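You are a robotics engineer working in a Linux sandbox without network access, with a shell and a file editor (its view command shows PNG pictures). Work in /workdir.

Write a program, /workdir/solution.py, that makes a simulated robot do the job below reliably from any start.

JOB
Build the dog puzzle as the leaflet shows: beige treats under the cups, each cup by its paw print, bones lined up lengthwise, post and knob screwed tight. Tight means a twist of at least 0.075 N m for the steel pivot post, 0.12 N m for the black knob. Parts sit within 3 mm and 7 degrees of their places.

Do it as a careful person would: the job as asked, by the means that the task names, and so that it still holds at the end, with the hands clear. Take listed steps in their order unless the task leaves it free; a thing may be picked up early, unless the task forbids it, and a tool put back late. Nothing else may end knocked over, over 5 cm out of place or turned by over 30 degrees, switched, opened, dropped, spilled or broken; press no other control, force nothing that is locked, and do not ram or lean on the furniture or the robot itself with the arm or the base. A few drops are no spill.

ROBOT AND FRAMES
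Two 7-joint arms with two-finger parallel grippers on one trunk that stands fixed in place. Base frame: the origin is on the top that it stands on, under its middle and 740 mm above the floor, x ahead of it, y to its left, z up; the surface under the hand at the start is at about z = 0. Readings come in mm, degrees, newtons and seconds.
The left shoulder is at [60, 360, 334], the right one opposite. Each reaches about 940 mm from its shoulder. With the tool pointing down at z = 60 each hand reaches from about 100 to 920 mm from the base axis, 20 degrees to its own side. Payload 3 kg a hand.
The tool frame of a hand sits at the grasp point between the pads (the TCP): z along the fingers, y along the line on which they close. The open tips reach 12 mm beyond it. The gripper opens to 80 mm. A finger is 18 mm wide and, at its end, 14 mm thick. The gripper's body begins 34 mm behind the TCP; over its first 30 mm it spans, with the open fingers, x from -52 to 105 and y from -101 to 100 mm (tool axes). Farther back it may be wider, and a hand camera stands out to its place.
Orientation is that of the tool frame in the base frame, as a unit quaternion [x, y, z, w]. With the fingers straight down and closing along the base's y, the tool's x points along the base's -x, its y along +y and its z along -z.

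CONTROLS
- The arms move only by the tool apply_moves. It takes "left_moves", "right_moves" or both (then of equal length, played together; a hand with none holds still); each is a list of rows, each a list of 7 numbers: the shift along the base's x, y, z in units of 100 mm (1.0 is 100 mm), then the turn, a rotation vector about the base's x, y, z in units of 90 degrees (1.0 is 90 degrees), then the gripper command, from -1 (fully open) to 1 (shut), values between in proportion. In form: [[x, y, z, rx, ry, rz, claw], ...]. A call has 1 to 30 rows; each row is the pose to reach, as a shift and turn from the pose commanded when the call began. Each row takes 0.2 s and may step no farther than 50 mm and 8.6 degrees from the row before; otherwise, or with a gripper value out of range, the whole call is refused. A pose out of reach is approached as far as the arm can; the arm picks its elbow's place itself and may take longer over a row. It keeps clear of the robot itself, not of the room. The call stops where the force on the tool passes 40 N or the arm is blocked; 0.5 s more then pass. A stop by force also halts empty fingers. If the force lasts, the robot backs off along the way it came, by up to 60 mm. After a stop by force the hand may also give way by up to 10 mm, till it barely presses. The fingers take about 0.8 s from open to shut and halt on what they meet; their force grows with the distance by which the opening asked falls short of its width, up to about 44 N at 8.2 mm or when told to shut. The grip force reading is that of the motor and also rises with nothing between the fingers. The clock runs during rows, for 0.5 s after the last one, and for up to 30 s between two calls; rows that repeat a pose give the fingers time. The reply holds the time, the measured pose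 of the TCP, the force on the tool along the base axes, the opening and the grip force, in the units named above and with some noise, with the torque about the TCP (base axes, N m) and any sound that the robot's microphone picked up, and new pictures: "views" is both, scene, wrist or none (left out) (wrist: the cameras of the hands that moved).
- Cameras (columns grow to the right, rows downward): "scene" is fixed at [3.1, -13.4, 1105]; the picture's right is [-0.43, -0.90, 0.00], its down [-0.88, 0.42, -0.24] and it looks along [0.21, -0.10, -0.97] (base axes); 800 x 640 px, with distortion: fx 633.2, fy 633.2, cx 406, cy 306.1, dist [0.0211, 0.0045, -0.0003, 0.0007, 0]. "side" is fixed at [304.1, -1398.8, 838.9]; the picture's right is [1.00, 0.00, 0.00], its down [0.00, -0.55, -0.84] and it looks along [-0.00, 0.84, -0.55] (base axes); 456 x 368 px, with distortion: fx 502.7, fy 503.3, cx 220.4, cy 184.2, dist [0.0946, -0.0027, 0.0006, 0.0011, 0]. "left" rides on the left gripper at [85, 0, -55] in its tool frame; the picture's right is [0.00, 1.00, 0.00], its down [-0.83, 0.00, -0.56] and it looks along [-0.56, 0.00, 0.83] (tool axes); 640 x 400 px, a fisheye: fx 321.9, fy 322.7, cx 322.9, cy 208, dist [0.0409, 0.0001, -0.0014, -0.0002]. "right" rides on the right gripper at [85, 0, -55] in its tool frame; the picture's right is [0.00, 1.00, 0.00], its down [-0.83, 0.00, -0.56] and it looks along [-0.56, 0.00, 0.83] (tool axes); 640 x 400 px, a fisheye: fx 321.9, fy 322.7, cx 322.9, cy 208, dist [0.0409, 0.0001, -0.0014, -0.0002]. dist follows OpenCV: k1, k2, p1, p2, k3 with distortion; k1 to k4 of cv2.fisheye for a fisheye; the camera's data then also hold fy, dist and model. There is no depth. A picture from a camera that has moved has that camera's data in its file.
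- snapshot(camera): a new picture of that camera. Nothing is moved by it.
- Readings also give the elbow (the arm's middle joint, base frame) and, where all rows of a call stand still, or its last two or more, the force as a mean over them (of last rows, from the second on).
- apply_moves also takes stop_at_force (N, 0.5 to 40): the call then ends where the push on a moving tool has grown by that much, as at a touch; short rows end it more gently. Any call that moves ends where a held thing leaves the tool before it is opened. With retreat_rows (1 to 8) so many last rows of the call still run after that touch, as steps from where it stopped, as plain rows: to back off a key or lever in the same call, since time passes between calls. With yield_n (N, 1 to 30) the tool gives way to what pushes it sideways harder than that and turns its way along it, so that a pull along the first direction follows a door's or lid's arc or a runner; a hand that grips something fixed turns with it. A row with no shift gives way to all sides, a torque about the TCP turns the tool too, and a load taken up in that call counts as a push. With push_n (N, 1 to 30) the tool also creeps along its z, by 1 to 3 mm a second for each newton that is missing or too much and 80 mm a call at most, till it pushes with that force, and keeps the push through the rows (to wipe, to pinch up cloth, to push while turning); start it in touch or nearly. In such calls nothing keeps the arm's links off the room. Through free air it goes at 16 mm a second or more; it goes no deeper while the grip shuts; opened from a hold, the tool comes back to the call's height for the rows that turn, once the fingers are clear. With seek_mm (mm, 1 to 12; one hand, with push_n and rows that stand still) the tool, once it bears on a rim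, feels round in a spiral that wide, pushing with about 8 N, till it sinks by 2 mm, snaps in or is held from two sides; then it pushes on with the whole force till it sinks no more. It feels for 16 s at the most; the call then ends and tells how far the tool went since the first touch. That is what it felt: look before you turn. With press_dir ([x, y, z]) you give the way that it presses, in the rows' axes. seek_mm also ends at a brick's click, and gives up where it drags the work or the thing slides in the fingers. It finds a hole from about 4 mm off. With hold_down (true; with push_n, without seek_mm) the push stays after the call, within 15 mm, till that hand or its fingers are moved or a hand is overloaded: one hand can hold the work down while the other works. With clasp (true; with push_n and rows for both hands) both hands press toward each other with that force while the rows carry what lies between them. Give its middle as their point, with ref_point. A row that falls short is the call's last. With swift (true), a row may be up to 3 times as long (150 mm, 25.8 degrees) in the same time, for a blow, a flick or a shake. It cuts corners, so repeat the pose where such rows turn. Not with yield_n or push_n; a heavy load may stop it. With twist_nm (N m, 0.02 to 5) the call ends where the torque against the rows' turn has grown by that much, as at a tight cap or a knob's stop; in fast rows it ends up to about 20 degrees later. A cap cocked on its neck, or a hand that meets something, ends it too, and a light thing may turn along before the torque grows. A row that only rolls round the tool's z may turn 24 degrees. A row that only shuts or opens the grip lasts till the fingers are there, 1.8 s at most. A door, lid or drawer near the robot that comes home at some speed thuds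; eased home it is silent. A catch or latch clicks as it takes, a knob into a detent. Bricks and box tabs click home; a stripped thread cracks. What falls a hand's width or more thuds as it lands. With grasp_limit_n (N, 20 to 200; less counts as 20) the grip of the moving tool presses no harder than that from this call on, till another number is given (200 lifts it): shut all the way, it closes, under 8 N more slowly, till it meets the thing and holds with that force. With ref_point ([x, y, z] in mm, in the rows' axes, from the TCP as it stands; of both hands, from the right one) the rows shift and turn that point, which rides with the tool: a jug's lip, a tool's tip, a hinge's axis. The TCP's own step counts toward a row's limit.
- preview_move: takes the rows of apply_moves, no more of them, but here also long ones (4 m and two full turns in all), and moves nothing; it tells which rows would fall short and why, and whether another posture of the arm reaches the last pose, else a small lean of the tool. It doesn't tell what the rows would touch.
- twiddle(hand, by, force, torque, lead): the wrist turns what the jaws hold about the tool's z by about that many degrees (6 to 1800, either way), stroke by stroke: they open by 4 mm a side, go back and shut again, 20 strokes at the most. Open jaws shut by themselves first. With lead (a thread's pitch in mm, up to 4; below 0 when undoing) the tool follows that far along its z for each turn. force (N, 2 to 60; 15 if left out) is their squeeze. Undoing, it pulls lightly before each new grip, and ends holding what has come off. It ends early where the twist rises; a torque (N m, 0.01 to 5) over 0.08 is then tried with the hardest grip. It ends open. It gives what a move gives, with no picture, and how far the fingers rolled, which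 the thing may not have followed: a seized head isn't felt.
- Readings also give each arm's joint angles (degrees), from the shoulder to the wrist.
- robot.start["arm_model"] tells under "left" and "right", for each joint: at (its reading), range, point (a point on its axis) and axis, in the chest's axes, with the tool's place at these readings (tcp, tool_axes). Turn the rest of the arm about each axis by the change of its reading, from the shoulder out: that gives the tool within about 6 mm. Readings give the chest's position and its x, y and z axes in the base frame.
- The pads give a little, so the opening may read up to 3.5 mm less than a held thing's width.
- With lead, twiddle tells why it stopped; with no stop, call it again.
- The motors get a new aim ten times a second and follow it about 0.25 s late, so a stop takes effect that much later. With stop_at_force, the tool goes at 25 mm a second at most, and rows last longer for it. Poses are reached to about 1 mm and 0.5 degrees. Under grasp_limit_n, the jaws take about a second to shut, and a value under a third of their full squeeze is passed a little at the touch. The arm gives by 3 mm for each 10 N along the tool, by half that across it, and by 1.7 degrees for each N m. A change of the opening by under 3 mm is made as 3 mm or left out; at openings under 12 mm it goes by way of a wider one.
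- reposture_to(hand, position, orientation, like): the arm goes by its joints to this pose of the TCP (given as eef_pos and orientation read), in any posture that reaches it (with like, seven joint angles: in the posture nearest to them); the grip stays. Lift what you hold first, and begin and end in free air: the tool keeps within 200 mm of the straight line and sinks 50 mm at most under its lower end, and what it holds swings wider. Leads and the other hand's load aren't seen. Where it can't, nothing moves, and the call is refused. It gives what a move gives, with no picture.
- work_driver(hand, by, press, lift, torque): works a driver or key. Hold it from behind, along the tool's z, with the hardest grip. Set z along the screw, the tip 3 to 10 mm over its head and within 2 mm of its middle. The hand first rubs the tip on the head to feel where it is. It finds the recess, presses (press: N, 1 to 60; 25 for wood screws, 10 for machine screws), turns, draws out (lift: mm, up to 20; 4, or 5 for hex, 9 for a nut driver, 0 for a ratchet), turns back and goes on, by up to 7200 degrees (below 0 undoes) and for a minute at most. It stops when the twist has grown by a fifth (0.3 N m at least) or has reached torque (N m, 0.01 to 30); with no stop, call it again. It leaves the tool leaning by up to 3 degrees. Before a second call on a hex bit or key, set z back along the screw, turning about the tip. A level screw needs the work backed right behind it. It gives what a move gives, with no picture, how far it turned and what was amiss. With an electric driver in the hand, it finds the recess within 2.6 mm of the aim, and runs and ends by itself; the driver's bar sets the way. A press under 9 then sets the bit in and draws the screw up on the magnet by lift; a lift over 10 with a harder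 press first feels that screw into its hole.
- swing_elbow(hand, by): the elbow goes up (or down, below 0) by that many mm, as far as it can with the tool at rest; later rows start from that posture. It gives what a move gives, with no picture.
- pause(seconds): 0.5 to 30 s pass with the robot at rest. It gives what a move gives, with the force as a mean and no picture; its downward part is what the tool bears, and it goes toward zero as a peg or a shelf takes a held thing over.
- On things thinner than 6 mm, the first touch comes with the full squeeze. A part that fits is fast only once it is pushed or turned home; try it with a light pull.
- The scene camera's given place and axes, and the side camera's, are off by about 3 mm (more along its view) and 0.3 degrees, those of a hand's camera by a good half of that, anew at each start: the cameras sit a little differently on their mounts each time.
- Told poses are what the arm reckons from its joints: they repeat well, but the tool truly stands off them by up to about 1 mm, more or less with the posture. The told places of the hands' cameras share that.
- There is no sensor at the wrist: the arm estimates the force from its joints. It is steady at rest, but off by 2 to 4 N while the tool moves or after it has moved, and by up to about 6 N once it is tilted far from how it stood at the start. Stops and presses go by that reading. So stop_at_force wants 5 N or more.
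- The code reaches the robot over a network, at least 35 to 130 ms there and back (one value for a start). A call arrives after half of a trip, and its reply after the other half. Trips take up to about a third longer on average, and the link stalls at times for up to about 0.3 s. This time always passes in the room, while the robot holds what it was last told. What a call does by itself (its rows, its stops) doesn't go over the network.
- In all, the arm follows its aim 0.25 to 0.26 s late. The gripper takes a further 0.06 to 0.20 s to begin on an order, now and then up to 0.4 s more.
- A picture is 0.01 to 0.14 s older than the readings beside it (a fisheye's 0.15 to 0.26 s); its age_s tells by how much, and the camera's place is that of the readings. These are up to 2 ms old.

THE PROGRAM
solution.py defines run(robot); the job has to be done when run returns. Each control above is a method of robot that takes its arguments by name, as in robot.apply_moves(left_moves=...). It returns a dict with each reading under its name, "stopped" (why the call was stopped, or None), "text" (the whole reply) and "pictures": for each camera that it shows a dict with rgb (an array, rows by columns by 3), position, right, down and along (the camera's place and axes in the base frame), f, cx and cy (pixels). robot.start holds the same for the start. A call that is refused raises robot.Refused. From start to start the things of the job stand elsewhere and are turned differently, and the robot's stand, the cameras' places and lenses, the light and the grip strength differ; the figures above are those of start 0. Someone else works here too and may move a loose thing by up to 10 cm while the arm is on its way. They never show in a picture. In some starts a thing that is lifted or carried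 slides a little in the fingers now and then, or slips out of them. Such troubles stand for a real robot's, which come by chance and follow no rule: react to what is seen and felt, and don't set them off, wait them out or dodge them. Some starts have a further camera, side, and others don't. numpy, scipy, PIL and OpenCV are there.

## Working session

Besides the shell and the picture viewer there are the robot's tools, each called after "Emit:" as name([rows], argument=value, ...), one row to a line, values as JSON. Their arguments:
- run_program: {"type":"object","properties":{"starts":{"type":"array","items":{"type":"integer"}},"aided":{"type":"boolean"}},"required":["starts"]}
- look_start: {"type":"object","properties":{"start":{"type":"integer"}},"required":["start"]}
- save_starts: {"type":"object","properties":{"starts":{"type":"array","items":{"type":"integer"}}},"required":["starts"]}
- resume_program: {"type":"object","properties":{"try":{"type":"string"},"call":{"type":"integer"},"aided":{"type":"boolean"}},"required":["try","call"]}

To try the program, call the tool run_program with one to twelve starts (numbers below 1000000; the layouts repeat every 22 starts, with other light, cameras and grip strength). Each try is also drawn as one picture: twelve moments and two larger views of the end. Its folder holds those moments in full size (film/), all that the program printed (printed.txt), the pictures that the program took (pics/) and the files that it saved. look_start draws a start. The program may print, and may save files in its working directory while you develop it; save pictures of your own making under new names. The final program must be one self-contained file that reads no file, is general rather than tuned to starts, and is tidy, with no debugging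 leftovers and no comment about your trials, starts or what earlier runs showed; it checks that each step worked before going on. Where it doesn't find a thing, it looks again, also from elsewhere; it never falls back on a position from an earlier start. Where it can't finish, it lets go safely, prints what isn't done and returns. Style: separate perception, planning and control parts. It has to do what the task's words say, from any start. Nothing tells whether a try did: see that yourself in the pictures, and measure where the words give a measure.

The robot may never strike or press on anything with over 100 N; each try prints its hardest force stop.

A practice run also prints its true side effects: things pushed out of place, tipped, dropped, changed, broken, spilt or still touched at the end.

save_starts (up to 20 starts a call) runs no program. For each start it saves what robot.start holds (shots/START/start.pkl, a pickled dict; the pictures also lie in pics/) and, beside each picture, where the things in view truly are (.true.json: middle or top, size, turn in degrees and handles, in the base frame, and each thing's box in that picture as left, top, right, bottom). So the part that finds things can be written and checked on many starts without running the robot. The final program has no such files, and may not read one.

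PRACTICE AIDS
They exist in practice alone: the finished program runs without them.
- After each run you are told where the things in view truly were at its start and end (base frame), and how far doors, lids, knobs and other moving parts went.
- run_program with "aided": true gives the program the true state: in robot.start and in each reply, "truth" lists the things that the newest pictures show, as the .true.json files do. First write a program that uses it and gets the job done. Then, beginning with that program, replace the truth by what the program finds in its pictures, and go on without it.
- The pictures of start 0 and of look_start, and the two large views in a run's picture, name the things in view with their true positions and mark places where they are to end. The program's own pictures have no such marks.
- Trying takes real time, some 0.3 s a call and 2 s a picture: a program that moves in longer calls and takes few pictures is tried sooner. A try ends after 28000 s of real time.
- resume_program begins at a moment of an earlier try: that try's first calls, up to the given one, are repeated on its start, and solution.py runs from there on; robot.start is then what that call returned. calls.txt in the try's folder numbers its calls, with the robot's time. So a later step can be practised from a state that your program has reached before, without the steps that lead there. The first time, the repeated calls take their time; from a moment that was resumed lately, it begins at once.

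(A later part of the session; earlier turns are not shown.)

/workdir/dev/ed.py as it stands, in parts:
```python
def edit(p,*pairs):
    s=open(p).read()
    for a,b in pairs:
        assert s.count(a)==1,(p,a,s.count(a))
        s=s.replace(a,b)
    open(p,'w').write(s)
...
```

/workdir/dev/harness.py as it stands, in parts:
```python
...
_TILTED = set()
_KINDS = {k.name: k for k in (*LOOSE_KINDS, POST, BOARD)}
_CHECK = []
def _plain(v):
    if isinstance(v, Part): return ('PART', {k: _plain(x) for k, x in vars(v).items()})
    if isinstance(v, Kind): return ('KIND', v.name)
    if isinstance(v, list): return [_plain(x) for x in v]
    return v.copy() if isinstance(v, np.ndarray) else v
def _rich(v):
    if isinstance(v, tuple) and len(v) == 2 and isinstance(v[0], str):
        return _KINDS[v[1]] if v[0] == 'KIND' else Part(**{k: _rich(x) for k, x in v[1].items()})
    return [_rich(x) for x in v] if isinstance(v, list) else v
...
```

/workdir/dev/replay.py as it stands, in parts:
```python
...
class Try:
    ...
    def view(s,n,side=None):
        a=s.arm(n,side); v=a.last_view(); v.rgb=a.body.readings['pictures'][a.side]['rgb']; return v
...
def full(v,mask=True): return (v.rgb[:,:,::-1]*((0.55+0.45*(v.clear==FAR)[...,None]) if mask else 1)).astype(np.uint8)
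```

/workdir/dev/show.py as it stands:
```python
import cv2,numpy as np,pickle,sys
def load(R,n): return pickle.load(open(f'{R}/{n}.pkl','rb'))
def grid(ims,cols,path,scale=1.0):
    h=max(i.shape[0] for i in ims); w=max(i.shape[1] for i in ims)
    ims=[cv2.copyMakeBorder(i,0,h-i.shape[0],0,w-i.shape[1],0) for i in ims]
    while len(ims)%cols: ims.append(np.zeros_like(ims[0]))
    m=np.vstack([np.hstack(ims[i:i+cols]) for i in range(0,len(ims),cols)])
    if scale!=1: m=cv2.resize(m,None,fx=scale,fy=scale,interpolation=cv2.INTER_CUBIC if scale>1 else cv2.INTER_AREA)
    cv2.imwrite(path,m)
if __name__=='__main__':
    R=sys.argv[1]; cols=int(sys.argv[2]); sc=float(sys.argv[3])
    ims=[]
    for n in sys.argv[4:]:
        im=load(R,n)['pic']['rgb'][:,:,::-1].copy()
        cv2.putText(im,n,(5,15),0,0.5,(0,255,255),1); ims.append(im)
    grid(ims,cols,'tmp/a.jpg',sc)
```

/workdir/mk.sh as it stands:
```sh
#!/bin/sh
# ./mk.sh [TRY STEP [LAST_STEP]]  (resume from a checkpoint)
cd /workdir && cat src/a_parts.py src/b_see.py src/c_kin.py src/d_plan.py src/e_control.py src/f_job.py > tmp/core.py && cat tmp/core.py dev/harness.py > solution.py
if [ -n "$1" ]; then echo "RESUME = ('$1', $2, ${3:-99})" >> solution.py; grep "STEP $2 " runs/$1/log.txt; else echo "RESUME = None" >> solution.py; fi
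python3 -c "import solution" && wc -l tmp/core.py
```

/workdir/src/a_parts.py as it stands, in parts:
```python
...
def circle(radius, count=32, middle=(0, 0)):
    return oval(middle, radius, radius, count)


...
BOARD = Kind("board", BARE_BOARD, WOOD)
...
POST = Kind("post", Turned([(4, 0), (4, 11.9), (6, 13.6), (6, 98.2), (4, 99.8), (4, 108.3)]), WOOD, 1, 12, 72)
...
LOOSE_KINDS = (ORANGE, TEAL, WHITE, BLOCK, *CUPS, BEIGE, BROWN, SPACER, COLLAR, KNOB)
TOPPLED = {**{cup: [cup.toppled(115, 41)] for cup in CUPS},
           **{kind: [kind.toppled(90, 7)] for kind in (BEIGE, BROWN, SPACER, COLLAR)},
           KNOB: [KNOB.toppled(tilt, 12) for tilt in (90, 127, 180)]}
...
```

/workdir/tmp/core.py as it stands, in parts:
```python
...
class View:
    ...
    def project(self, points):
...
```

```bash
cd /workdir && cat src/b_see.py
```

```text
# =============================================================================
# Perception
# =============================================================================

TABLE_CHROMA = np.array([-0.13, -0.22])     # of the blue table in white light
TABLE_AREA = np.array([(-40.0, -800.0), (740.0, 800.0)])
OPPONENT = np.array([[1 / 3, 1 / 3, 1 / 3], [0.707, -0.707, 0], [0.408, 0.408, -0.816]], np.float32).T
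NO_MOUNT_ERROR = np.zeros(6)
FAR = 3000.0


def sample(image, pixels):
    """The image's values at these (column, row) places; 0 outside it."""
    flat = np.asarray(pixels, np.float32).reshape(-1, 2)
    rows = -(-len(flat) // 1024)
    grid = np.resize(flat, (max(rows, 1), 1024, 2))
    values = cv2.remap(image, grid, None, cv2.INTER_LINEAR)
    return values.reshape(-1, *image.shape[2:])[:len(flat)].reshape(*np.shape(pixels)[:-1], *image.shape[2:])


def within(values, limits, softness):
    """1 inside the limits, falling softly to 0 outside them."""
    return np.clip(np.minimum(values - limits[0], limits[1] - values) / softness + 0.5, 0, 1)


class View:
    """One picture: its lens, its colours, and how far each pixel sees before a known thing is in the way."""

    def __init__(self, picture, mount=NO_MOUNT_ERROR, cast=None):
        self.told = np.eye(4)
        self.told[:3, :3] = Rotation.from_matrix(
            np.array([picture["right"], picture["down"], picture["along"]]).T).as_matrix()
        self.told[:3, 3] = picture["position"]
        self.remount(mount)
        self.focal = np.array([picture["f"], picture.get("fy", picture["f"])])
        self.middle = np.array([picture["cx"], picture["cy"]])
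        self.bend = np.asarray(picture.get("dist", np.zeros(5)), float)
        self.fisheye = picture.get("model") == "fisheye"
        rgb = np.asarray(picture["rgb"], np.float32)
        self.sharp = cv2.GaussianBlur(rgb, (0, 0), 0.7) @ OPPONENT
        self.logs = np.log(cv2.GaussianBlur(rgb, (0, 0), 1.0) + 6) @ OPPONENT
        self.grain = np.median(self.contrast(self.sharp[::4, 2:], self.sharp[::4, :-2]))
        self.clear = np.zeros(rgb.shape[:2], np.float32)
        self.clear[3:-3, 3:-3] = FAR
        self.cast = cast
        self._colours = None

    def remount(self, mount):
        """Correct the camera's told place by a shift and a turn in its own axes."""
        self.mount = np.array(mount, float)
        self.pose = self.told @ frame(mount[:3], mount[3:])
        self.eye = origin(self.pose)

    def project(self, points):
        local = (points - self.eye) @ self.pose[:3, :3]
        radial = length(local[..., :2]) + 1e-9
        if self.fisheye:
            angle = np.arctan2(radial, local[..., 2])
            spread = angle * np.polyval([*self.bend[::-1], 1], angle ** 2)
        else:
            slope = radial / np.maximum(local[..., 2], 1)
            spread = slope * np.polyval([self.bend[1], self.bend[0], 1], np.minimum(slope ** 2, 2))
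        return local[..., :2] * (spread / radial)[..., None] * self.focal + self.middle

    def scale(self, points):
        """Pixels to a millimetre at these points."""
        return self.focal[0] / length(points - self.eye)

    def screen(self, outline, distance):
        mask = cv2.fillConvexPoly(np.zeros(self.clear.shape, np.uint8), cv2.convexHull(np.rint(outline).astype(np.int32)), 1)
        np.minimum(self.clear, distance, out=self.clear, where=mask > 0)

    def cover(self, points):
        """Rule out what lies behind the solid that these points span."""
        ahead = points[(points - self.eye) @ self.pose[:3, 2] > 1]
        if len(ahead) > 2:
            self.screen(self.project(ahead), length(ahead - self.eye).min() - 15)

    def cover_balls(self, middles, radii):
        for middle, radius in zip(middles, radii):
            if (middle - self.eye) @ self.pose[:3, 2] > radius:
                self.screen(circle(1.1 * radius * self.scale(middle) + 2, 16, self.project(middle)),
                            length(middle - self.eye) - radius)

    def without(self, solids):
        """This view with what lies behind these solids ruled out."""
        view = copy.copy(self)
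        view.clear = self.clear.copy()
        for points in solids:
            view.cover(points)
        return view

    def shows(self, points):
        return sample(self.clear, np.rint(self.project(points))) > length(points - self.eye)

    @staticmethod
    def contrast(one, other):
        return length((one - other) * (1, 1.3, 1.3)) / ((one[..., 0] + other[..., 0]) / 2 + 20)

    def find_cast(self):
        """The camera's colour cast, told from the table, which fills most of a view from high up."""
        spots = lifted(lattice(np.arange(150, 500, 8), np.arange(-400, 400, 8)), 0)
        chroma = sample(self.logs, self.project(spots[self.shows(spots)]))[:, 1:]
        bluish = chroma[chroma[:, 1] < np.percentile(chroma[:, 1], 60)]
        return np.median(bluish, 0) - TABLE_CHROMA

    @property
    def colours(self):
        """Hue, saturation and brightness over that of the table near by, and how like the table each pixel is."""
        if self._colours is None:
            if self.cast is None:
                self.cast = self.find_cast()
            chroma = (self.logs[..., 1:] - self.cast).astype(np.float32)
            table = within(length(chroma - TABLE_CHROMA), (-1, 0.14), 0.06).astype(np.float32) * (self.clear == FAR)
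            small = cv2.resize(np.dstack([table * self.logs[..., 0], table]), None, fx=0.25, fy=0.25,
                               interpolation=cv2.INTER_AREA)
            sums = (cv2.GaussianBlur(small, (0, 0), 6) + 0.02 * cv2.GaussianBlur(small, (0, 0), 25)
                    + 1e-4 * small.mean((0, 1)) + 1e-8 * np.float32([self.logs[..., 0].mean() - 0.3, 1]))
            ground = cv2.resize(sums[..., 0] / sums[..., 1], table.shape[::-1])
            hue = np.degrees(np.arctan2(chroma[..., 1], chroma[..., 0])) % 360
            self._colours = hue, length(chroma), self.logs[..., 0] - ground, table
        return self._colours

    def likeness(self, tint):
        """For each pixel, how well it agrees with a tint, from 0 to 1."""
        hue, saturation, light, _ = self.colours
        like = within(saturation, (tint.saturation[0] or -1, tint.saturation[1]), 0.08) * within(light, tint.light, 0.25)
        return like * within(hue, tint.hue, 8) if tint.hue != (0, 360) else like

    def plan(self, image, area, z, cell):
        """The image laid out on a level plane (x down the rows), and where that plane is in sight."""
        xs, ys = (np.arange(low, high, cell) for low, high in area.T)
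        points = lifted(lattice(xs, ys), z).reshape(len(xs), len(ys), 3)
        seen = self.shows(points)
        return sample(image.astype(np.float32), self.project(points)) * seen, seen

    def find_edges(self, lines, reach):
        """Look across each line element for the nearest strong edge: its pixel, normal, offset and strength."""
        pixels = self.project(lines[:, :3])
        normals = unit(self.project(lines[:, :3] + 0.1 * lines[:, 3:]) - pixels)[:, ::-1] * (1, -1)
        span = np.ceil(np.clip(reach * np.median(self.scale(lines[:, :3])), 2, 24))
        steps = np.arange(-span - 1.5, span + 1.6, 0.5)
        strip = sample(self.sharp, pixels[:, None] + steps[:, None] * normals[:, None])
        slope, steps = self.contrast(strip[:, 4:], strip[:, :-4]), steps[2:-2]
        peaks = (slope[:, 1:-1] >= slope[:, :-2]) & (slope[:, 1:-1] >= slope[:, 2:])
        merit = slope[:, 1:-1] * peaks * np.exp(-0.5 * (steps[1:-1] / span) ** 2)
        best = merit.argmax(1) + 1
        before, peak, after = (slope[np.arange(len(lines)), best + k] for k in (-1, 0, 1))
        offsets = steps[best] + np.clip(0.25 * (before - after) / np.minimum(before - 2 * peak + after, -1e-9), -1, 1)
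        return pixels + offsets[:, None] * normals, normals, offsets, merit.max(1) / max(self.grain, 0.012)

    def visible_edges(self, shape, pose):
        """The edges of a shape that this view can show, in the shape's own axes, and their share of all."""
        lines = shape.edges(carry(inverse(pose), self.eye))
        shown = self.shows(carry(pose, lines[:, :3]))
        return lines[shown], shown.mean()


@dataclass
class Fit:
    pose: np.ndarray
    support: float      # the share of the edges in view that the picture bears out
    shown: float        # the share of the edges that is in view


def align(views, shape, guess, slack, reaches=(3, 2, 1, 1), mount_slack=NO_MOUNT_ERROR):
    """Move a shape till its edges lie on those in the pictures.

    The slack says how far off the guess may be, along and about the shape's own
    axes.  With a mount slack, the views' common mounting error is solved for too.
    """
    sigma = np.r_[slack, mount_slack].astype(float)
    loose = np.flatnonzero(sigma)
    state, mounts = np.zeros(12), [view.mount for view in views]

    def settle(values):
        if np.any(mount_slack):
            for view, mount in zip(views, mounts):
                view.remount(mount + values[6:])
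        return guess @ frame(values[:3], values[3:6])

    def misses(values):
        pose = settle(values)
        return np.concatenate([((view.project(carry(pose, points)) - found) * normals).sum(1)
                               for view, points, found, normals in matches])

    for reach in reaches:
        pose, matches, trust = settle(state), [], []
        for view in views:
            lines, _ = view.visible_edges(shape, pose)
            if len(lines) > 5:
                found, normals, _, strength = view.find_edges(placed_lines(pose, lines), reach)
                matches.append((view, lines[:, :3], found, normals))
                trust.append(np.clip((strength - 1.5) / 6, 0, 1))
        if not matches:
            return Fit(guess, 0.0, 0.0)
        for _ in range(4):
            miss = misses(state)
            slopes = np.stack([(misses(state + 0.01 * np.eye(12)[k]) - miss) / 0.01 for k in loose], 1)
            weights = np.concatenate(trust) / (1 + (miss / max(0.6, 0.3 * reach)) ** 2)
            normal = slopes.T @ (slopes * weights[:, None]) + np.diag(sigma[loose] ** -2)
            state[loose] -= np.linalg.solve(normal, slopes.T @ (weights * miss) + state[loose] / sigma[loose] ** 2)
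    return check_fit(views, shape, settle(state))


def check_fit(views, shape, pose):
    """How well the pictures bear out a shape at this pose."""
    agreeing, shares = [np.zeros(0)], []
    for view in views:
        lines, share = view.visible_edges(shape, pose)
        shares.append(share)
        if len(lines) > 5:
            lines = placed_lines(pose, lines)
            _, _, offsets, strength = view.find_edges(lines, 1)
            agreeing.append((strength > 3) & (abs(offsets) < np.maximum(1.0, 0.6 * view.scale(lines[:, :3]))))
    agreeing = np.concatenate(agreeing)
    return Fit(pose, agreeing.sum() / max(len(agreeing), 12), float(np.mean(shares)))


def spot(view, like, kind, area, foot, most):
    """Poses in the area at which a patch of the kind's colour has the kind's outline, the best first."""
    shape = kind.shape
    cell = 1.5 if shape.radius < 40 else 3.0
    area = area + np.array([[-1], [1]]) * (shape.radius + 10)
    like, seen = view.plan(like, area, foot + shape.level, cell)
    stride = int(np.ceil(shape.radius / 12 / cell))
    seeds = np.argwhere(cv2.GaussianBlur(like, (0, 0), 8 / cell)[::stride, ::stride] > 0.15) * stride * cell + area[0]
    layers = np.dstack([like, seen.astype(np.float32)])

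    def merits(guesses):
        turn = np.exp(1j * np.radians(guesses[:, 2:]))
        means = []
        for points in (shape.face, shape.halo):
            spots = turn * (points @ (1, 1j)) + ((guesses[:, :2] - area[0]) @ (1, 1j))[:, None]
            means.append(sample(layers, np.stack([spots.imag, spots.real], -1) / cell).mean(1).T)
        (face, face_seen), (halo, halo_seen) = means
        return face / np.maximum(face_seen, 0.75) - (halo + 0.3 * (1 - halo_seen))

    if not len(seeds):
        return []
    yaws = np.arange(0, shape.period, 10) if shape.period else [0]
    guesses = np.vstack([lifted(seeds, yaw) for yaw in yaws])
    scores = np.concatenate([merits(chunk) for chunk in np.array_split(guesses, 1 + len(guesses) // 2000)])
    nudges = lattice((-1, 0, 1), (-1, 0, 1), (-1, 0, 1) if shape.period else (0,))
    found = []
    while len(found) < most and scores.max() > 0.2:
        best = guesses[scores.argmax()]
        for step in (3, 3, 2, 1, 1):
            trials = best + step * nudges
            best = trials[merits(trials).argmax()]
        found.append(Part(kind, upright((best[0], best[1], foot), best[2]), merits(best[None])[0]))
        scores[scores.argmax()] = 0
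        scores[length(guesses[:, :2] - best[:2]) < 1.5 * shape.radius] = 0
    return found


def match_silhouette(view, like, shape, pose, reach):
    """Slide a convex part over its support till its silhouette covers the like pixels best.  Returns the merit and the pose."""
    rings = view.project(carry(pose, shape.rings))
    middle = carry(pose, shape.height / 2 * UP)
    rim, span = (int(np.clip(size * view.scale(middle), 2, 50)) for size in (5, reach))
    corner = np.floor(rings.min((0, 1))).astype(int) - rim - 2
    size = np.minimum(np.ptp(rings, axis=(0, 1)).astype(int), 400) + 2 * rim + 6
    face = np.zeros(size[::-1], np.uint8)
    for piece in zip(rings, rings[1:]):
        cv2.fillConvexPoly(face, cv2.convexHull(np.rint(8 * (np.vstack(piece) - corner)).astype(np.int32)), 1, shift=3)
    halo = (cv2.distanceTransform(1 - face, cv2.DIST_L2, 3) <= rim + 1) - cv2.dilate(face, np.ones((3, 3)))
    pixels = lattice(*(np.arange(-span, count + span) for count in size[::-1]))[:, ::-1] + corner
    seen = sample(view.clear, pixels) > length(middle - view.eye)
    layers = [layer.reshape(size[::-1] + 2 * span).astype(np.float32) for layer in (sample(like, pixels) * seen, seen)]
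    (inside, inside_seen), (outside, outside_seen) = (
        [cv2.matchTemplate(layer, (mask / mask.sum()).astype(np.float32), cv2.TM_CCORR) for layer in layers] for mask in (face, halo))
    _, merit, _, best = cv2.minMaxLoc(inside / np.maximum(inside_seen, 0.75) - outside - 0.3 * (1 - outside_seen))
    slopes = view.project(middle + np.eye(3)[:2]) - view.project(middle)
    return merit, shifted(pose, (*np.linalg.solve(slopes.T, np.subtract(best, span)), 0))


def hollow(view, part):
    """Whether the middle of a round part's top is clearly darker than the ring round it."""
    middle, ring = (sample(view.logs, view.project(carry(part.pose, lifted(circle(radius), part.kind.shape.height))))
                    for radius in (2.5, 8.7))
    return ring[:, 0].mean() - middle[:, 0].mean() > 0.3


def refine(view, like, part):
    """A rough sighting, bettered by the part's silhouette and then by its edges, and scored by both."""
    kind, shape = part.kind, part.kind.shape
    slack = (5, 5, 2, 0.3, 0.3, 5) if kind is BOARD else (5, 5, 0, 0, 0, 5 if shape.period else 0)
    guesses = [(part.score, part.pose @ upright((0, 0, 0), turn)) for turn in range(0, 360 if shape.period == 360 else 1, 15)]
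    for reach in (45, 15) if kind is BOARD else (10,) if shape.radius < 40 else ():
        guesses = sorted((match_silhouette(view, like, shape, pose, reach) for _, pose in guesses), key=lambda guess: -guess[0])
    fits = [(merit, align([view], shape, pose, slack, (12, 8, 5, 3, 1) if kind is BOARD else (3, 2, 1))) for merit, pose in guesses[:8]]
    merit, fit = max(fits, key=lambda pair: pair[0] * pair[1].support)
    return Part(kind, upright((*origin(fit.pose)[:2], part.pose[2, 3]), yaw_of(fit.pose)), merit * fit.support)


def sight(view, kind, area=TABLE_AREA, foot=0.0):
    """The parts of a kind in this view, found by their colour and borne out by their edges."""
    like = view.likeness(kind.tint).astype(np.float32)
    parts = [refine(view, like, part) for part in spot(view, like, kind, area, foot, kind.count + 1)]
    parts = [part for part in parts if part.score > 0.25
             and (kind.shape.period or kind in CUPS or hollow(view, part) == bool(kind.shape.bore))]
    return sorted(parts, key=lambda part: -part.score)


def around(pose, reach):
    return origin(pose)[:2] + np.array([[-reach], [reach]])


def overlap(part, other):
    """Whether two sightings claim the same place."""
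    return any(a.kind.shape.depth(carry(inverse(a.pose), origin(b.pose))[None])[0] > -5
               for a, b in ((part, other), (other, part)))


def measure_held(view, shape, tool, hold):
    """Where a part is between the fingers.  It may have slid down since it was taken, or swung about the pads."""
    slack = (0.6, 0.3, 2.5, 0.3, 1.0, 0.5 if shape.period else 0)
    fit = align([view], shape, tool @ hold, slack)
    guesses = [tool @ hold @ frame(-6 * UP), *(tool @ frame(turn=(0, swing, 0)) @ hold for swing in (-13, -6, 6, 13))]
    others = [align([view], shape, guess, np.multiply(slack, 1.5)) for guess in guesses if fit.support < 0.5]
    return max([fit, *others], key=lambda other: other.support + 0.15 * (other is fit))


def measure_base(view, shape, pose):
    """Where the board, or a bone on it, is now.  It may have been pushed or turned a little."""
    slack = (3, 3, 1, 0.2, 0.2, 1.5)
    fit = align([view], shape, pose, slack, (5, 3, 2, 1, 1))
    guesses = [upright((0, 0, 0), turn) for turn in (-14, -6, 6, 14)] + [frame(shift) for shift in lifted(circle(8, 6), 0)]
    others = [align([view], shape, pose @ guess, slack, (5, 3, 2, 1, 1)) for guess in guesses if fit.support < 0.65]
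    return max([fit, *others], key=lambda other: other.support + 0.08 * (other is fit))


def calibrate(views, board):
    """Solve for a hand camera's mounting error from views of the board at several turns of the wrist."""
    slack, mount_slack = (5, 5, 0.3, 0.3, 0.3, 3), (2, 2, 3, 0.3, 0.3, 0.3)
    pose = align(views, BARE_BOARD, board, slack, (8, 5, 3), mount_slack).pose
    pose = max((pose, pose @ upright((0, 0, 0), 180)), key=lambda pose: check_fit(views, PRINTED_BOARD, pose).support)
    return align(views, PRINTED_BOARD, pose, slack, (2, 1, 1), mount_slack)


def read_paws(views, board):
    """The cups in the order of the wells, as the colours of the paw prints beside the wells tell."""
    gaps = np.zeros((len(PAWS), len(CUPS)))
    for view, (k, paw) in itertools.product(views, enumerate(PAWS)):
        pad = carry(board, lifted(circle(2.5, 8, paw + PAW_PAD), BOARD_TOP))
        if view.shows(pad).all():
            hue = np.median(sample(view.colours[0].astype(np.float32), view.project(pad)))
            gaps[k] += [abs(wrapped(hue - np.mean(cup.tint.hue))) for cup in CUPS]
    order = min(itertools.permutations(range(len(CUPS))), key=lambda order: gaps[range(len(PAWS)), order].sum())
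    return [CUPS[k] for k in order]


def find_surroundings(views, board):
    """The table's left edge, and points on the leaflet, which leans back from where the table is lost from sight."""
    cell, area = 5.0, np.array([(150.0, -950.0), (780.0, 950.0)])
    xs, ys = (np.arange(low, high, cell) for low, high in area.T)
    table, seen = np.max([view.plan(view.colours[3], area, 0, cell) for view in views], 0)
    bare = (table > 0.5) | (seen == 0) & (xs > 450)[:, None]
    bare = cv2.morphologyEx(bare.astype(np.uint8), cv2.MORPH_OPEN, np.ones((4, 4)))
    corners = (carry(board, lifted(BARE_BOARD.outline, 0))[:, :2] - area[0]) / cell
    cv2.fillConvexPoly(bare, np.rint(corners[:, ::-1]).astype(np.int32), 1)
    bare = cv2.morphologyEx(bare, cv2.MORPH_CLOSE, np.ones((21, 21))) > 0
    across = np.flatnonzero(bare[xs < 450].mean(0) > 0.5)
    bare[xs < 450] = True
    foot = np.array([(xs[np.argmin(bare[:, k])] - cell, ys[k]) for k in across[::2] if not bare[xs < 680, k].all()])
    lean = np.tan(np.radians(28))
    leaflet = [lifted(foot.reshape(-1, 2) + (z * lean, 0), z) for z in np.arange(0, 275, 15)]
    return ys[across[-1]], np.vstack(leaflet)


class World:
    """What is known of the table: the board, the loose parts, the fitted parts and the things round them."""

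    def __init__(self, board, left_edge, leaflet):
        self.board = Part(BOARD, board)
        self.left_edge, self.leaflet = left_edge, leaflet
        self.loose, self.fitted = [], []
        self.strays = set()     # the kinds that have been dropped or lost: they may lie toppled, or on the board
        self.post_in_block = True

    def move(self, part, pose):
        """Note where a part of the puzzle is now.  The board takes the fitted parts along; the others can only turn."""
        if part is self.board:
            change = upright((*origin(pose)[:2], 0), yaw_of(pose)) @ inverse(part.pose)
            for other in (part, *self.fitted):
                other.pose = change @ other.pose
        else:
            part.pose = upright(origin(part.pose), yaw_of(pose))

    def standing_posts(self):
        return [Part(POST, raised(part.pose, POST_IN_BLOCK))
                for part in self.loose if part.kind is BLOCK and self.post_in_block]

    def parts(self):
        return [self.board, *self.fitted, *self.loose, *self.standing_posts()]

    def built(self, kind):
        return next(part for part in (self.board, *self.fitted) if part.kind is kind)

    def best(self, kind):
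        """The most convincing loose parts of a kind, as many as there can be."""
        if kind is POST:
            return [Part(POST, raised(block.pose, POST_IN_BLOCK)) for block in self.best(BLOCK)]
        left = kind.count - sum(part.kind is kind for part in self.fitted)
        return sorted((part for part in self.loose if kind in (part.kind, part.kind.standing)), key=lambda part: -part.score)[:left]

    def forget(self, part):
        self.loose = [other for other in self.loose if other is not part]

    def take(self, part):
        self.forget(part)
        self.post_in_block &= part.kind is not POST

    def put_back(self, part):
        if part.kind is POST:
            self.post_in_block = True
        else:
            self.loose.append(part)

    def look_for(self, view, expected):
        """The part that a close view shows for an expected one, or None."""
        for part in self.loose:
            part.score /= 2 if apart(part.pose, expected.pose) < 1 else 1
        self.observe(view, around(expected.pose, 130))
        self.loose = [part for part in self.loose if part.score > 0.05]
        return min(self.best(expected.kind.standing or expected.kind), key=lambda part: apart(part.pose, expected.pose), default=None)

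    def sightings(self, view, area):
        """All that looks like a loose part in an area, the most convincing first."""
        view = view.without([self.leaflet, *(part.skin for part in self.fitted)])
        toppled = [lying for kind in self.strays for lying in TOPPLED.get(kind, [])]
        parts = [part for kind in (*self.strays, *toppled) if kind.tint not in (WOOD, BEIGE.tint)
                 for part in sight(view, kind, area, BOARD_TOP) if overlap(part, self.board)]
        view = view.without([self.board.skin])
        parts += [part for kind in (*LOOSE_KINDS, *toppled) for part in sight(view, kind, area)]
        return sorted(parts, key=lambda part: -part.score)

    def observe(self, view, area=TABLE_AREA):
        """Bring the loose parts in an area up to date with a view."""
        table, seen = view.colours[3], []
        for part in self.sightings(view, area):
            behind_leaflet = length(self.leaflet[:, :2] - origin(part.pose)[:2]).min(initial=FAR) < 12
            if not behind_leaflet and not any(overlap(part, other) for other in seen):
                seen.append(part)
        view = view.without([self.leaflet, self.board.skin, *(part.skin for part in self.fitted)])
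        for old in list(self.loose):
            face = carry(old.pose, lifted(old.kind.shape.face, old.kind.shape.level))
            rivals = [new for new in seen if overlap(old, new)]
            gone = view.shows(face).mean() > 0.7 and sample(table, view.project(face)).mean() > 0.6
            if gone or any(new.score > (0.6 if new.kind is old.kind else 0.9) * old.score for new in rivals):
                self.forget(old)
            else:
                seen = [new for new in seen if new not in rivals]
        self.loose += seen
```

```bash
cd /workdir && cat dev/ed.py && python3 - <<'E'
import sys; sys.path.insert(0,'dev')
from ed import edit
edit('dev/harness.py',
("""_KINDS = {k.name: k for k in (*LOOSE_KINDS, POST, BOARD)}""",
"""_KINDS = [*LOOSE_KINDS, POST, BOARD, *(k for ks in TOPPLED.values() for k in ks)]"""),
("""return ('KIND', v.name)
""","""return ('KIND', _KINDS.index(v))
    if isinstance(v, set): return ('SET', [_plain(x) for x in v])
"""),
("""        return _KINDS[v[1]] if v[0] == 'KIND' else""","""        if v[0] == 'SET': return {_rich(x) for x in v[1]}
        if v[0] == 'KIND' and isinstance(v[1], str): return next(k for k in _KINDS if k.name == v[1])
        return _KINDS[v[1]] if v[0] == 'KIND' else"""))
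E
./mk.sh; grep -n "" runs/038_start182/log.txt | sed -n 1,200p | grep -v "twiddle" | cut -c1-260 | awk 'NR>=1' | grep -n -A45 "STEP 3" | head -80
```

```text
def edit(p,*pairs):
    s=open(p).read()
    for a,b in pairs:
        assert s.count(a)==1,(p,a,s.count(a))
        s=s.replace(a,b)
    open(p,'w').write(s)
def span(p,a,b):
    s=open(p).read(); i=s.index(a); return s[i:s.index(b,i)]
2073 tmp/core.py
33:33:#67 t136 STEP 3 beige treat
34-34:#69 t142 search beige treat [265.0 -355.3] []
35-35:#69 t142 PRINT the left arm has no clear way
36-36:#74 t152 search beige treat [265.2 -355.2] []
37-37:#76 t158 search beige treat [375.0 -272.4] []
38-38:#78 t162 search beige treat [145.0 -272.4] []
39-39:#82 t171 search beige treat [375.0 -522.4] []
40-40:#82 t171 search beige treat [145.0 -522.4] []
41-41:#84 t176 search beige treat [575.0 -272.4] []
42-42:#86 t180 search beige treat [375.0 -22.4] []
43-43:#88 t186 search beige treat [575.0 -522.4] []
44-44:#91 t192 search beige treat [145.0 -22.4] []
45-45:#94 t201 search beige treat [375.0 -772.4] []
46-46:#96 t209 search beige treat [145.0 -772.4] []
47-47:#100 t219 search beige treat [575.0 -22.4] []
48-48:#102 t224 PRINT the right arm was stopped: stopped (right hand): the arm was blocked; the commanded pose is now the measured one
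49-49:#105 t227 search beige treat [698.0 -372.4] []
50-50:#108 t234 search beige treat [650.0 -479.1] [414.2 -217.7 0.0]
51-51:#108 t234 plan beige treat [414.2 -217.7 0.0] left 12.93 -30.00 Grip(width=25, pitch=0, offset=0.0, side=0.0, skew=0.0, tip=0.0) [58.5 40.2 0.0 96.7 -0.0 43.0 28.5] -20.35 direct
52-52:#114 t253 search beige treat [414.1 -218.2] []
53-53:#116 t257 search beige treat [375.0 -185.8] []
54-54:#118 t262 search beige treat [575.0 -185.8] []
55-55:#122 t271 search beige treat [375.0 -435.8] []
56-56:#124 t276 search beige treat [575.0 -435.8] []
57-57:#128 t284 search beige treat [145.0 -185.8] []
58-58:#130 t289 search beige treat [375.0 64.2] []
59-59:#132 t293 search beige treat [575.0 64.2] []
60-60:#132 t293 search beige treat [145.0 -435.8] []
61-61:#134 t298 search beige treat [145.0 64.2] []
62-62:#137 t306 search beige treat [375.0 -685.8] []
63-63:#139 t311 search beige treat [575.0 -685.8] []
64-64:#141 t316 PRINT the right arm was stopped: stopped (right hand): the force on the tool passed its limit at 78 N (the readings are from after the stop); the commanded pose is now the measured one
65-65:#144 t320 search beige treat [697.1 -448.5] []
66-66:#147 t325 search beige treat [575.0 -522.4] []
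67-67:#149 t331 search beige treat [575.0 -272.4] []
68-68:#151 t336 search beige treat [375.0 -522.4] []
69-69:#153 t341 search beige treat [575.0 -772.4] []
70-70:#155 t348 search beige treat [375.0 -272.4] []
71-71:#157 t353 search beige treat [575.0 -22.4] []
72-72:#162 t364 search beige treat [375.0 -772.4] []
73-73:#165 t375 search beige treat [375.0 -22.4] []
74-74:#165 t375 search beige treat [145.0 -522.4] []
75-75:#169 t386 search beige treat [145.0 -272.4] []
76-76:#174 t398 search beige treat [145.0 -772.4] []
77-77:#177 t408 PRINT the right arm was stopped: stopped (right hand): the force on the tool passed its limit at 62 N (the readings are from after the stop); the commanded pose is now the measured one
78-78:#180 t411 search beige treat [717.5 -362.5] []
```

```bash
cd /workdir && sed -n '1,33p;79,110p' runs/038_start182/log.txt | cut -c1-170; python3 - <<'E'
import sys; sys.path.insert(0,'dev')
from replay import *
T=Try('038_start182')
for t in T.rec[0][2]['truth']: print(t['name'],t['centre'],t.get('size'))
for n in (101,102,140,141,176,177):
    nm,kw,r=T.rec[n]; print(n,nm,{k:np.round(v) for k,v in kw.items() if k in('position','like')},r['right_eef_pos'] if isinstance(r,dict) else r, r['right_joint angles'] if isinstance(r,dict) else '')
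E
```

```text
#12 t26 calib left [3.6 -1.7 1.2 0.1 -0.2 -0.3] 0.76 [285.8 -228.6 0.0] -80.34
#20 t43 calib right [0.5 -1.2 2.8 -0.3 -0.0 -0.0] 0.88 [286.0 -228.4 0.0] -80.38
#20 t43 STEP 0 beige treat
#20 t43 plan beige treat [258.1 14.1 0.0] left 3.77 -135.00 Grip(width=25, pitch=0, offset=0.0, side=0.0, skew=0.0, tip=0.0) [60.2 6.3 -0.1 156.2 0.1 17.5 -74.9] -140.38 
#24 t65 seen [256.5 14.5 0.0] 0.52 1.60 False
#26 t70 bottom [257.1 15.0 1.0] 0.96 1.00 [0.7 -0.5 14.9]
#27 t72 grip 22.70 15.30
#31 t77 held [-0.1 -0.9 -0.6] [0.1 -0.0 -0.0] 0.90 0.73 22.70
#31 t77 base board [-0.1 -0.2 0.0] 0.02 0.84 0.90
#34 t82 lower False 0.18 [0.5 0.3 0.2] [-0.7 -1.2 1.7]
#37 t86 base board [-0.3 0.0 -0.2] -0.04 0.82 0.89
#37 t86 rest beige treat [0.8 0.9 0.7] 0.00 0.61 1.00
#37 t86 STEP 1 beige treat
#37 t86 plan beige treat [373.1 -23.6 0.0] left 0.33 -120.00 Grip(width=25, pitch=0, offset=0.0, side=0.0, skew=0.0, tip=0.0) [50.8 17.1 -0.0 138.2 0.0 24.8 -69.3] -125.4
#39 t89 seen [373.4 -23.1 0.0] 0.61 0.53 False
#41 t94 bottom [373.8 -22.8 0.8] 0.95 1.00 [0.1 -0.0 14.9]
#42 t96 grip 22.70 15.80
#46 t101 held [-0.3 -0.9 -0.3] [0.1 -0.3 -0.0] 0.86 0.71 22.70
#46 t101 base board [0.7 -0.2 0.1] 0.07 0.92 0.59
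#49 t106 lower False -0.26 [-0.2 -0.0 -0.3] [-2.1 -1.7 2.0]
#52 t110 base board [-0.1 0.4 0.0] 0.00 0.90 0.65
#52 t110 rest beige treat [0.9 1.2 2.3] 0.00 0.72 1.00
#52 t110 STEP 2 beige treat
#52 t110 plan beige treat [383.9 44.5 0.0] left 3.33 -105.00 Grip(width=25, pitch=8, offset=0.0, side=0.0, skew=0.0, tip=0.0) [58.8 12.3 -12.4 147.3 30.3 18.9 -86.8] -170
#54 t114 seen [383.9 44.6 0.0] 0.63 0.16 False
#56 t118 bottom [384.1 45.0 0.4] 0.95 1.00 [3.0 0.3 16.8]
#57 t121 grip 22.70 15.70
#61 t127 held [-0.1 -0.9 0.2] [0.0 0.1 0.0] 0.78 0.73 22.70
#61 t127 base board [-0.1 -0.8 0.2] -0.01 0.74 0.50
#64 t132 lower False -0.11 [0.4 -0.1 -0.1] [0.3 -1.3 1.6]
#67 t136 base board [-0.0 0.0 0.1] -0.00 0.74 0.50
#67 t136 rest beige treat [1.9 0.4 1.4] 0.00 0.84 1.00
#67 t136 STEP 3 beige treat
#183 t418 search beige treat [650.0 -479.1] [418.8 -223.0 0.0]
#183 t418 PRINT no arm can take the beige treat where it lies
#186 t422 PRINT no arm can take the beige treat where it lies
#189 t427 FAILED too many setbacks
#189 t427 STEP 4 red cup
#189 t427 plan red cup [329.2 163.6 0.0] left 6.45 -30.00 Grip(width=22, pitch=-8, offset=0.0, side=0.0, skew=0.0, tip=0.0) [37.1 -6.6 -1.3 163.1 1.3 31.5 4.8] -50.35 dir
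#192 t439 seen [328.9 164.0 0.0] 0.61 0.48 False
#194 t443 bottom [329.3 164.1 -0.7] 0.85 0.96 [-6.1 0.4 46.4]
#195 t445 grip 21.10 27.00
#199 t450 held [0.5 0.6 -0.8] [-0.3 -0.1 0.0] 0.86 0.79 21.10
#199 t450 base board [-1.1 1.1 0.6] -0.05 0.87 0.46
#202 t456 lower True 4.94 [-0.1 0.2 4.9] [-0.8 -0.7 0.5]
#203 t474 seek [-0.7 1.6 -2.7]
#204 t474 lower False -2.76 [-0.6 1.5 -2.8] [0.2 0.1 11.5]
#207 t479 base board [-0.3 0.5 1.0] 0.04 0.80 0.40
#207 t479 rest red cup [0.5 -0.3 -1.6] 0.00 0.64 1.00
#207 t479 STEP 5 blue cup
#207 t479 plan blue cup [185.6 181.3 0.0] right 5.35 15.00 Grip(width=22, pitch=-8, offset=0.0, side=0.0, skew=0.0, tip=0.0) [76.9 21.5 -1.3 122.9 11.6 40.1 51.5] 24.64 d
#212 t489 seen [184.5 182.4 0.0] 0.68 1.56 False
#214 t493 bottom [185.0 182.6 -1.4] 0.86 0.96 [-7.4 -0.3 47.6]
#215 t495 grip 21.10 27.50
#219 t500 held [0.1 -0.0 0.6] [0.2 -0.9 -0.0] 0.85 0.78 21.10
#219 t500 base board [0.3 -0.1 -0.7] 0.04 0.96 0.55
#222 t506 lower True -1.03 [0.1 -0.0 -1.0] [0.0 -0.8 1.8]
#225 t510 base board [0.0 0.2 -0.6] -0.03 0.96 0.55
#225 t510 rest blue cup [-0.0 0.1 -0.3] 0.00 0.83 1.00
#225 t510 STEP 6 yellow cup
#225 t510 plan yellow cup [442.2 -250.0 0.0] left 5.38 -120.00 Grip(width=22, pitch=8, offset=0.0, side=0.0, skew=0.0, tip=0.0) [57.2 42.7 -0.6 88.0 10.5 46.1 -70.3] -155
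#229 t520 seen [442.4 -250.2 0.0] 0.64 0.29 False
#231 t526 bottom [442.5 -250.3 -0.2] 0.80 0.98 [6.0 0.1 46.0]
#232 t527 grip 21.10 27.10
#236 t532 held [0.1 -1.1 -0.4] [0.1 0.0 0.0] 0.79 0.81 21.10
puzzle board [285.0, -228.0, 15.0] [324.0, 164.0, 30.0]
beige dog treat [180.0, 17.0, 8.0] [25.0, 25.0, 15.0]
red hiding cup [328.0, 164.0, 26.0] [50.0, 50.0, 51.0]
beige dog treat [372.0, -23.0, 8.0] [25.0, 25.0, 15.0]
blue hiding cup [184.0, 182.0, 26.0] [50.0, 50.0, 51.0]
beige dog treat [383.0, 45.0, 8.0] [25.0, 25.0, 15.0]
yellow hiding cup [441.0, -250.0, 26.0] [50.0, 50.0, 51.0]
beige dog treat [256.0, 15.0, 8.0] [25.0, 25.0, 15.0]
green hiding cup [413.0, 233.0, 26.0] [50.0, 50.0, 51.0]
orange treat bone [111.0, -509.0, 11.0] [148.0, 52.0, 21.0]
brown dog treat [436.0, -24.0, 8.0] [25.0, 25.0, 15.0]
brown dog treat [342.0, 100.0, 8.0] [25.0, 25.0, 15.0]
teal treat bone [286.0, -523.0, 11.0] [148.0, 52.0, 21.0]
brown dog treat [487.0, -176.0, 8.0] [25.0, 25.0, 15.0]
brown dog treat [477.0, 27.0, 8.0] [25.0, 25.0, 15.0]
white cover bone [452.0, -482.0, 8.0] [148.0, 52.0, 15.0]
101 reposture_to {'position': array([575., -23., 290.]), 'like': array([31., 21.,  0., 94.,  8., 78., 28.])} [574.7, -22.9, 289.8] [30.7, 21.4, 0.2, 93.7, 7.7, 77.8, 28.5]
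102 reposture_to {'position': array([ 698., -390.,  318.]), 'like': array([-3., 25.,  0., 84., -0., 84., -3.])} [697.9, -372.4, 320.7] [-1.3, 24.7, 0.3, 83.9, -0.3, 83.9, -2.7]
140 reposture_to {'position': array([ 575., -686.,  349.]), 'like': array([-29.,  15.,   0.,  95., -13.,  78., -55.])} [575.0, -685.2, 349.5] [-28.3, 14.7, -0.1, 95.6, -12.9, 78.0, -54.8]
141 reposture_to {'position': array([ 715., -167.,  294.]), 'like': array([ 19.,  24.,   0.,  92., -13.,  63., -96.])} [697.6, -449.2, 322.9] [-4.6, 17.8, -0.4, 96.2, -12.4, 67.7, -74.2]
176 reposture_to {'position': array([ 662., -509.,  318.]), 'like': array([ -12.,   11.,    0.,  108.,  -11.,   57., -111.])} [661.0, -510.0, 318.1] [-13.0, 10.5, 1.2, 108.4, -11.3, 56.8, -110.7]
177 reposture_to {'position': array([ 734., -147.,  310.]), 'like': array([  19.,   24.,    0.,   91.,   -9.,   55., -134.])} [717.8, -359.4, 316.3] [2.2, 16.0, -0.3, 101.7, -10.1, 55.5, -121.7]
```

```bash
cd /workdir && ls runs/038_start182 runs/038_start182/film | head -30; cat dev/pics.py; python3 - <<'E'
import sys; sys.path.insert(0,'dev')
from replay import *
T=Try('038_start182')
print([ (n,c) for (n,c) in T.files if n<25 or 86<n<106])
ims=[]
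for n,c in [(2,'left'),(2,'right'),(3,'left'),(3,'right'),(91,None),(100,None)]:
    if c is None: c=[cc for nn,cc in T.files if nn==n][0]
    if (n,c) in T.files:
        v=T.view(n,c); im=full(v); p=v.project(np.array([[180,17,8.]]))[0]; cv2.circle(im,(int(p[0]),int(p[1])),14,(0,0,255),1); ims.append(im)
cv2.imwrite('tmp/a.png',np.vstack([np.hstack(ims[i:i+2]) for i in range(0,len(ims),2)]))
E
```

```text
runs/038_start182:
calls.txt
check.pkl
film
film.png
log.txt
pics
printed.txt
rec.pkl
solution.py

runs/038_start182/film:
00_0s.png
01_42s.png
02_88s.png
03_126s.png
04_179s.png
05_256s.png
06_404s.png
07_556s.png
08_753s.png
09_884s.png
10_1035s.png
11_1205s.png
"""python3 dev/pics.py RUN first last [cols] [scale] -> tmp/a.png : the hand pictures of these calls"""
import sys; sys.path.insert(0,'dev')
from replay import *
T=Try(sys.argv[1]); a=sys.argv[2:]
if ',' in a[0]: want=[int(x) for x in a[0].split(',') if x]; a=a[1:]
else: want=range(int(a[0]),int(a[1])+1); a=a[2:]
cols=int(a[0]) if a else 3; sc=float(a[1]) if len(a)>1 else .66
ims=[]
for n,side in [k for k in T.files if k[0] in want and k[0]>0]:
    im=cv2.imread(T.files[n,side]); im=np.clip(im*min(2.5,240/np.percentile(im,99)),0,255).astype(np.uint8)
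    im=cv2.resize(im,None,fx=sc,fy=sc,interpolation=cv2.INTER_AREA); cv2.putText(im,f'{n}{side[0]}',(3,18),0,.6,(255,255,255),2); ims.append(im)
ims+=[ims[0]*0]*(-len(ims)%cols)
cv2.imwrite('tmp/a.png',np.vstack([np.hstack(ims[k:k+cols]) for k in range(0,len(ims),cols)]))
[(0, 'scene'), (0, 'right'), (0, 'left'), (0, 'side'), (2, 'right'), (2, 'left'), (3, 'right'), (3, 'left'), (8, 'left'), (10, 'left'), (12, 'left'), (16, 'right'), (18, 'right'), (20, 'right'), (24, 'left'), (88, 'right'), (91, 'right'), (94, 'right'), (96, 'right'), (100, 'right'), (105, 'right')]
```

View /workdir/tmp/a.png

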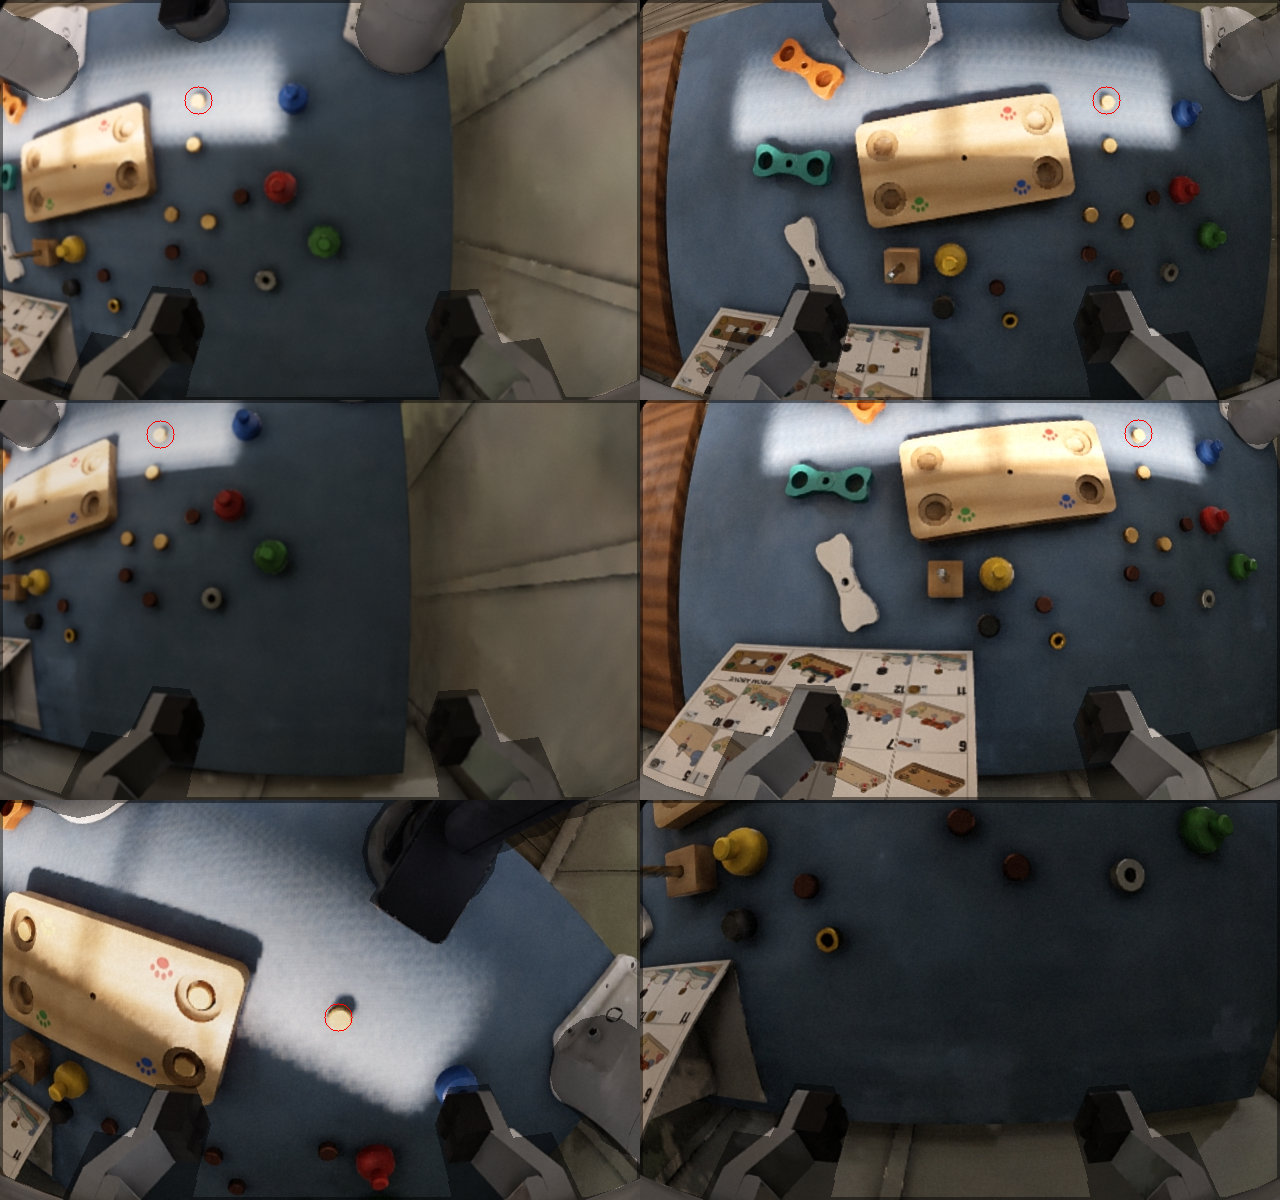

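```bash
cd /workdir && ls shots | tr '\n' ' '; python3 - <<'E'
import cv2,glob,numpy as np
ims=[]
for d in sorted(glob.glob('runs/03[2-8]_start*')):
    f=glob.glob(d+'/pics/*_scene.png')
    if not f: continue
    im=cv2.resize(cv2.imread(sorted(f)[0]),(320,256),interpolation=cv2.INTER_AREA); cv2.putText(im,d.split('start')[1],(3,18),0,.6,(255,255,255),2); ims.append(im)
ims+=[ims[0]*0]*(-len(ims)%5)
cv2.imwrite('tmp/a.png',np.vstack([np.hstack(ims[k:k+5]) for k in range(0,len(ims),5)]))
E
```

```text
0 1 10 11 12 13 14 15 16 17 18 19 2 20 21 3 4 5 6 7 8 9 
```

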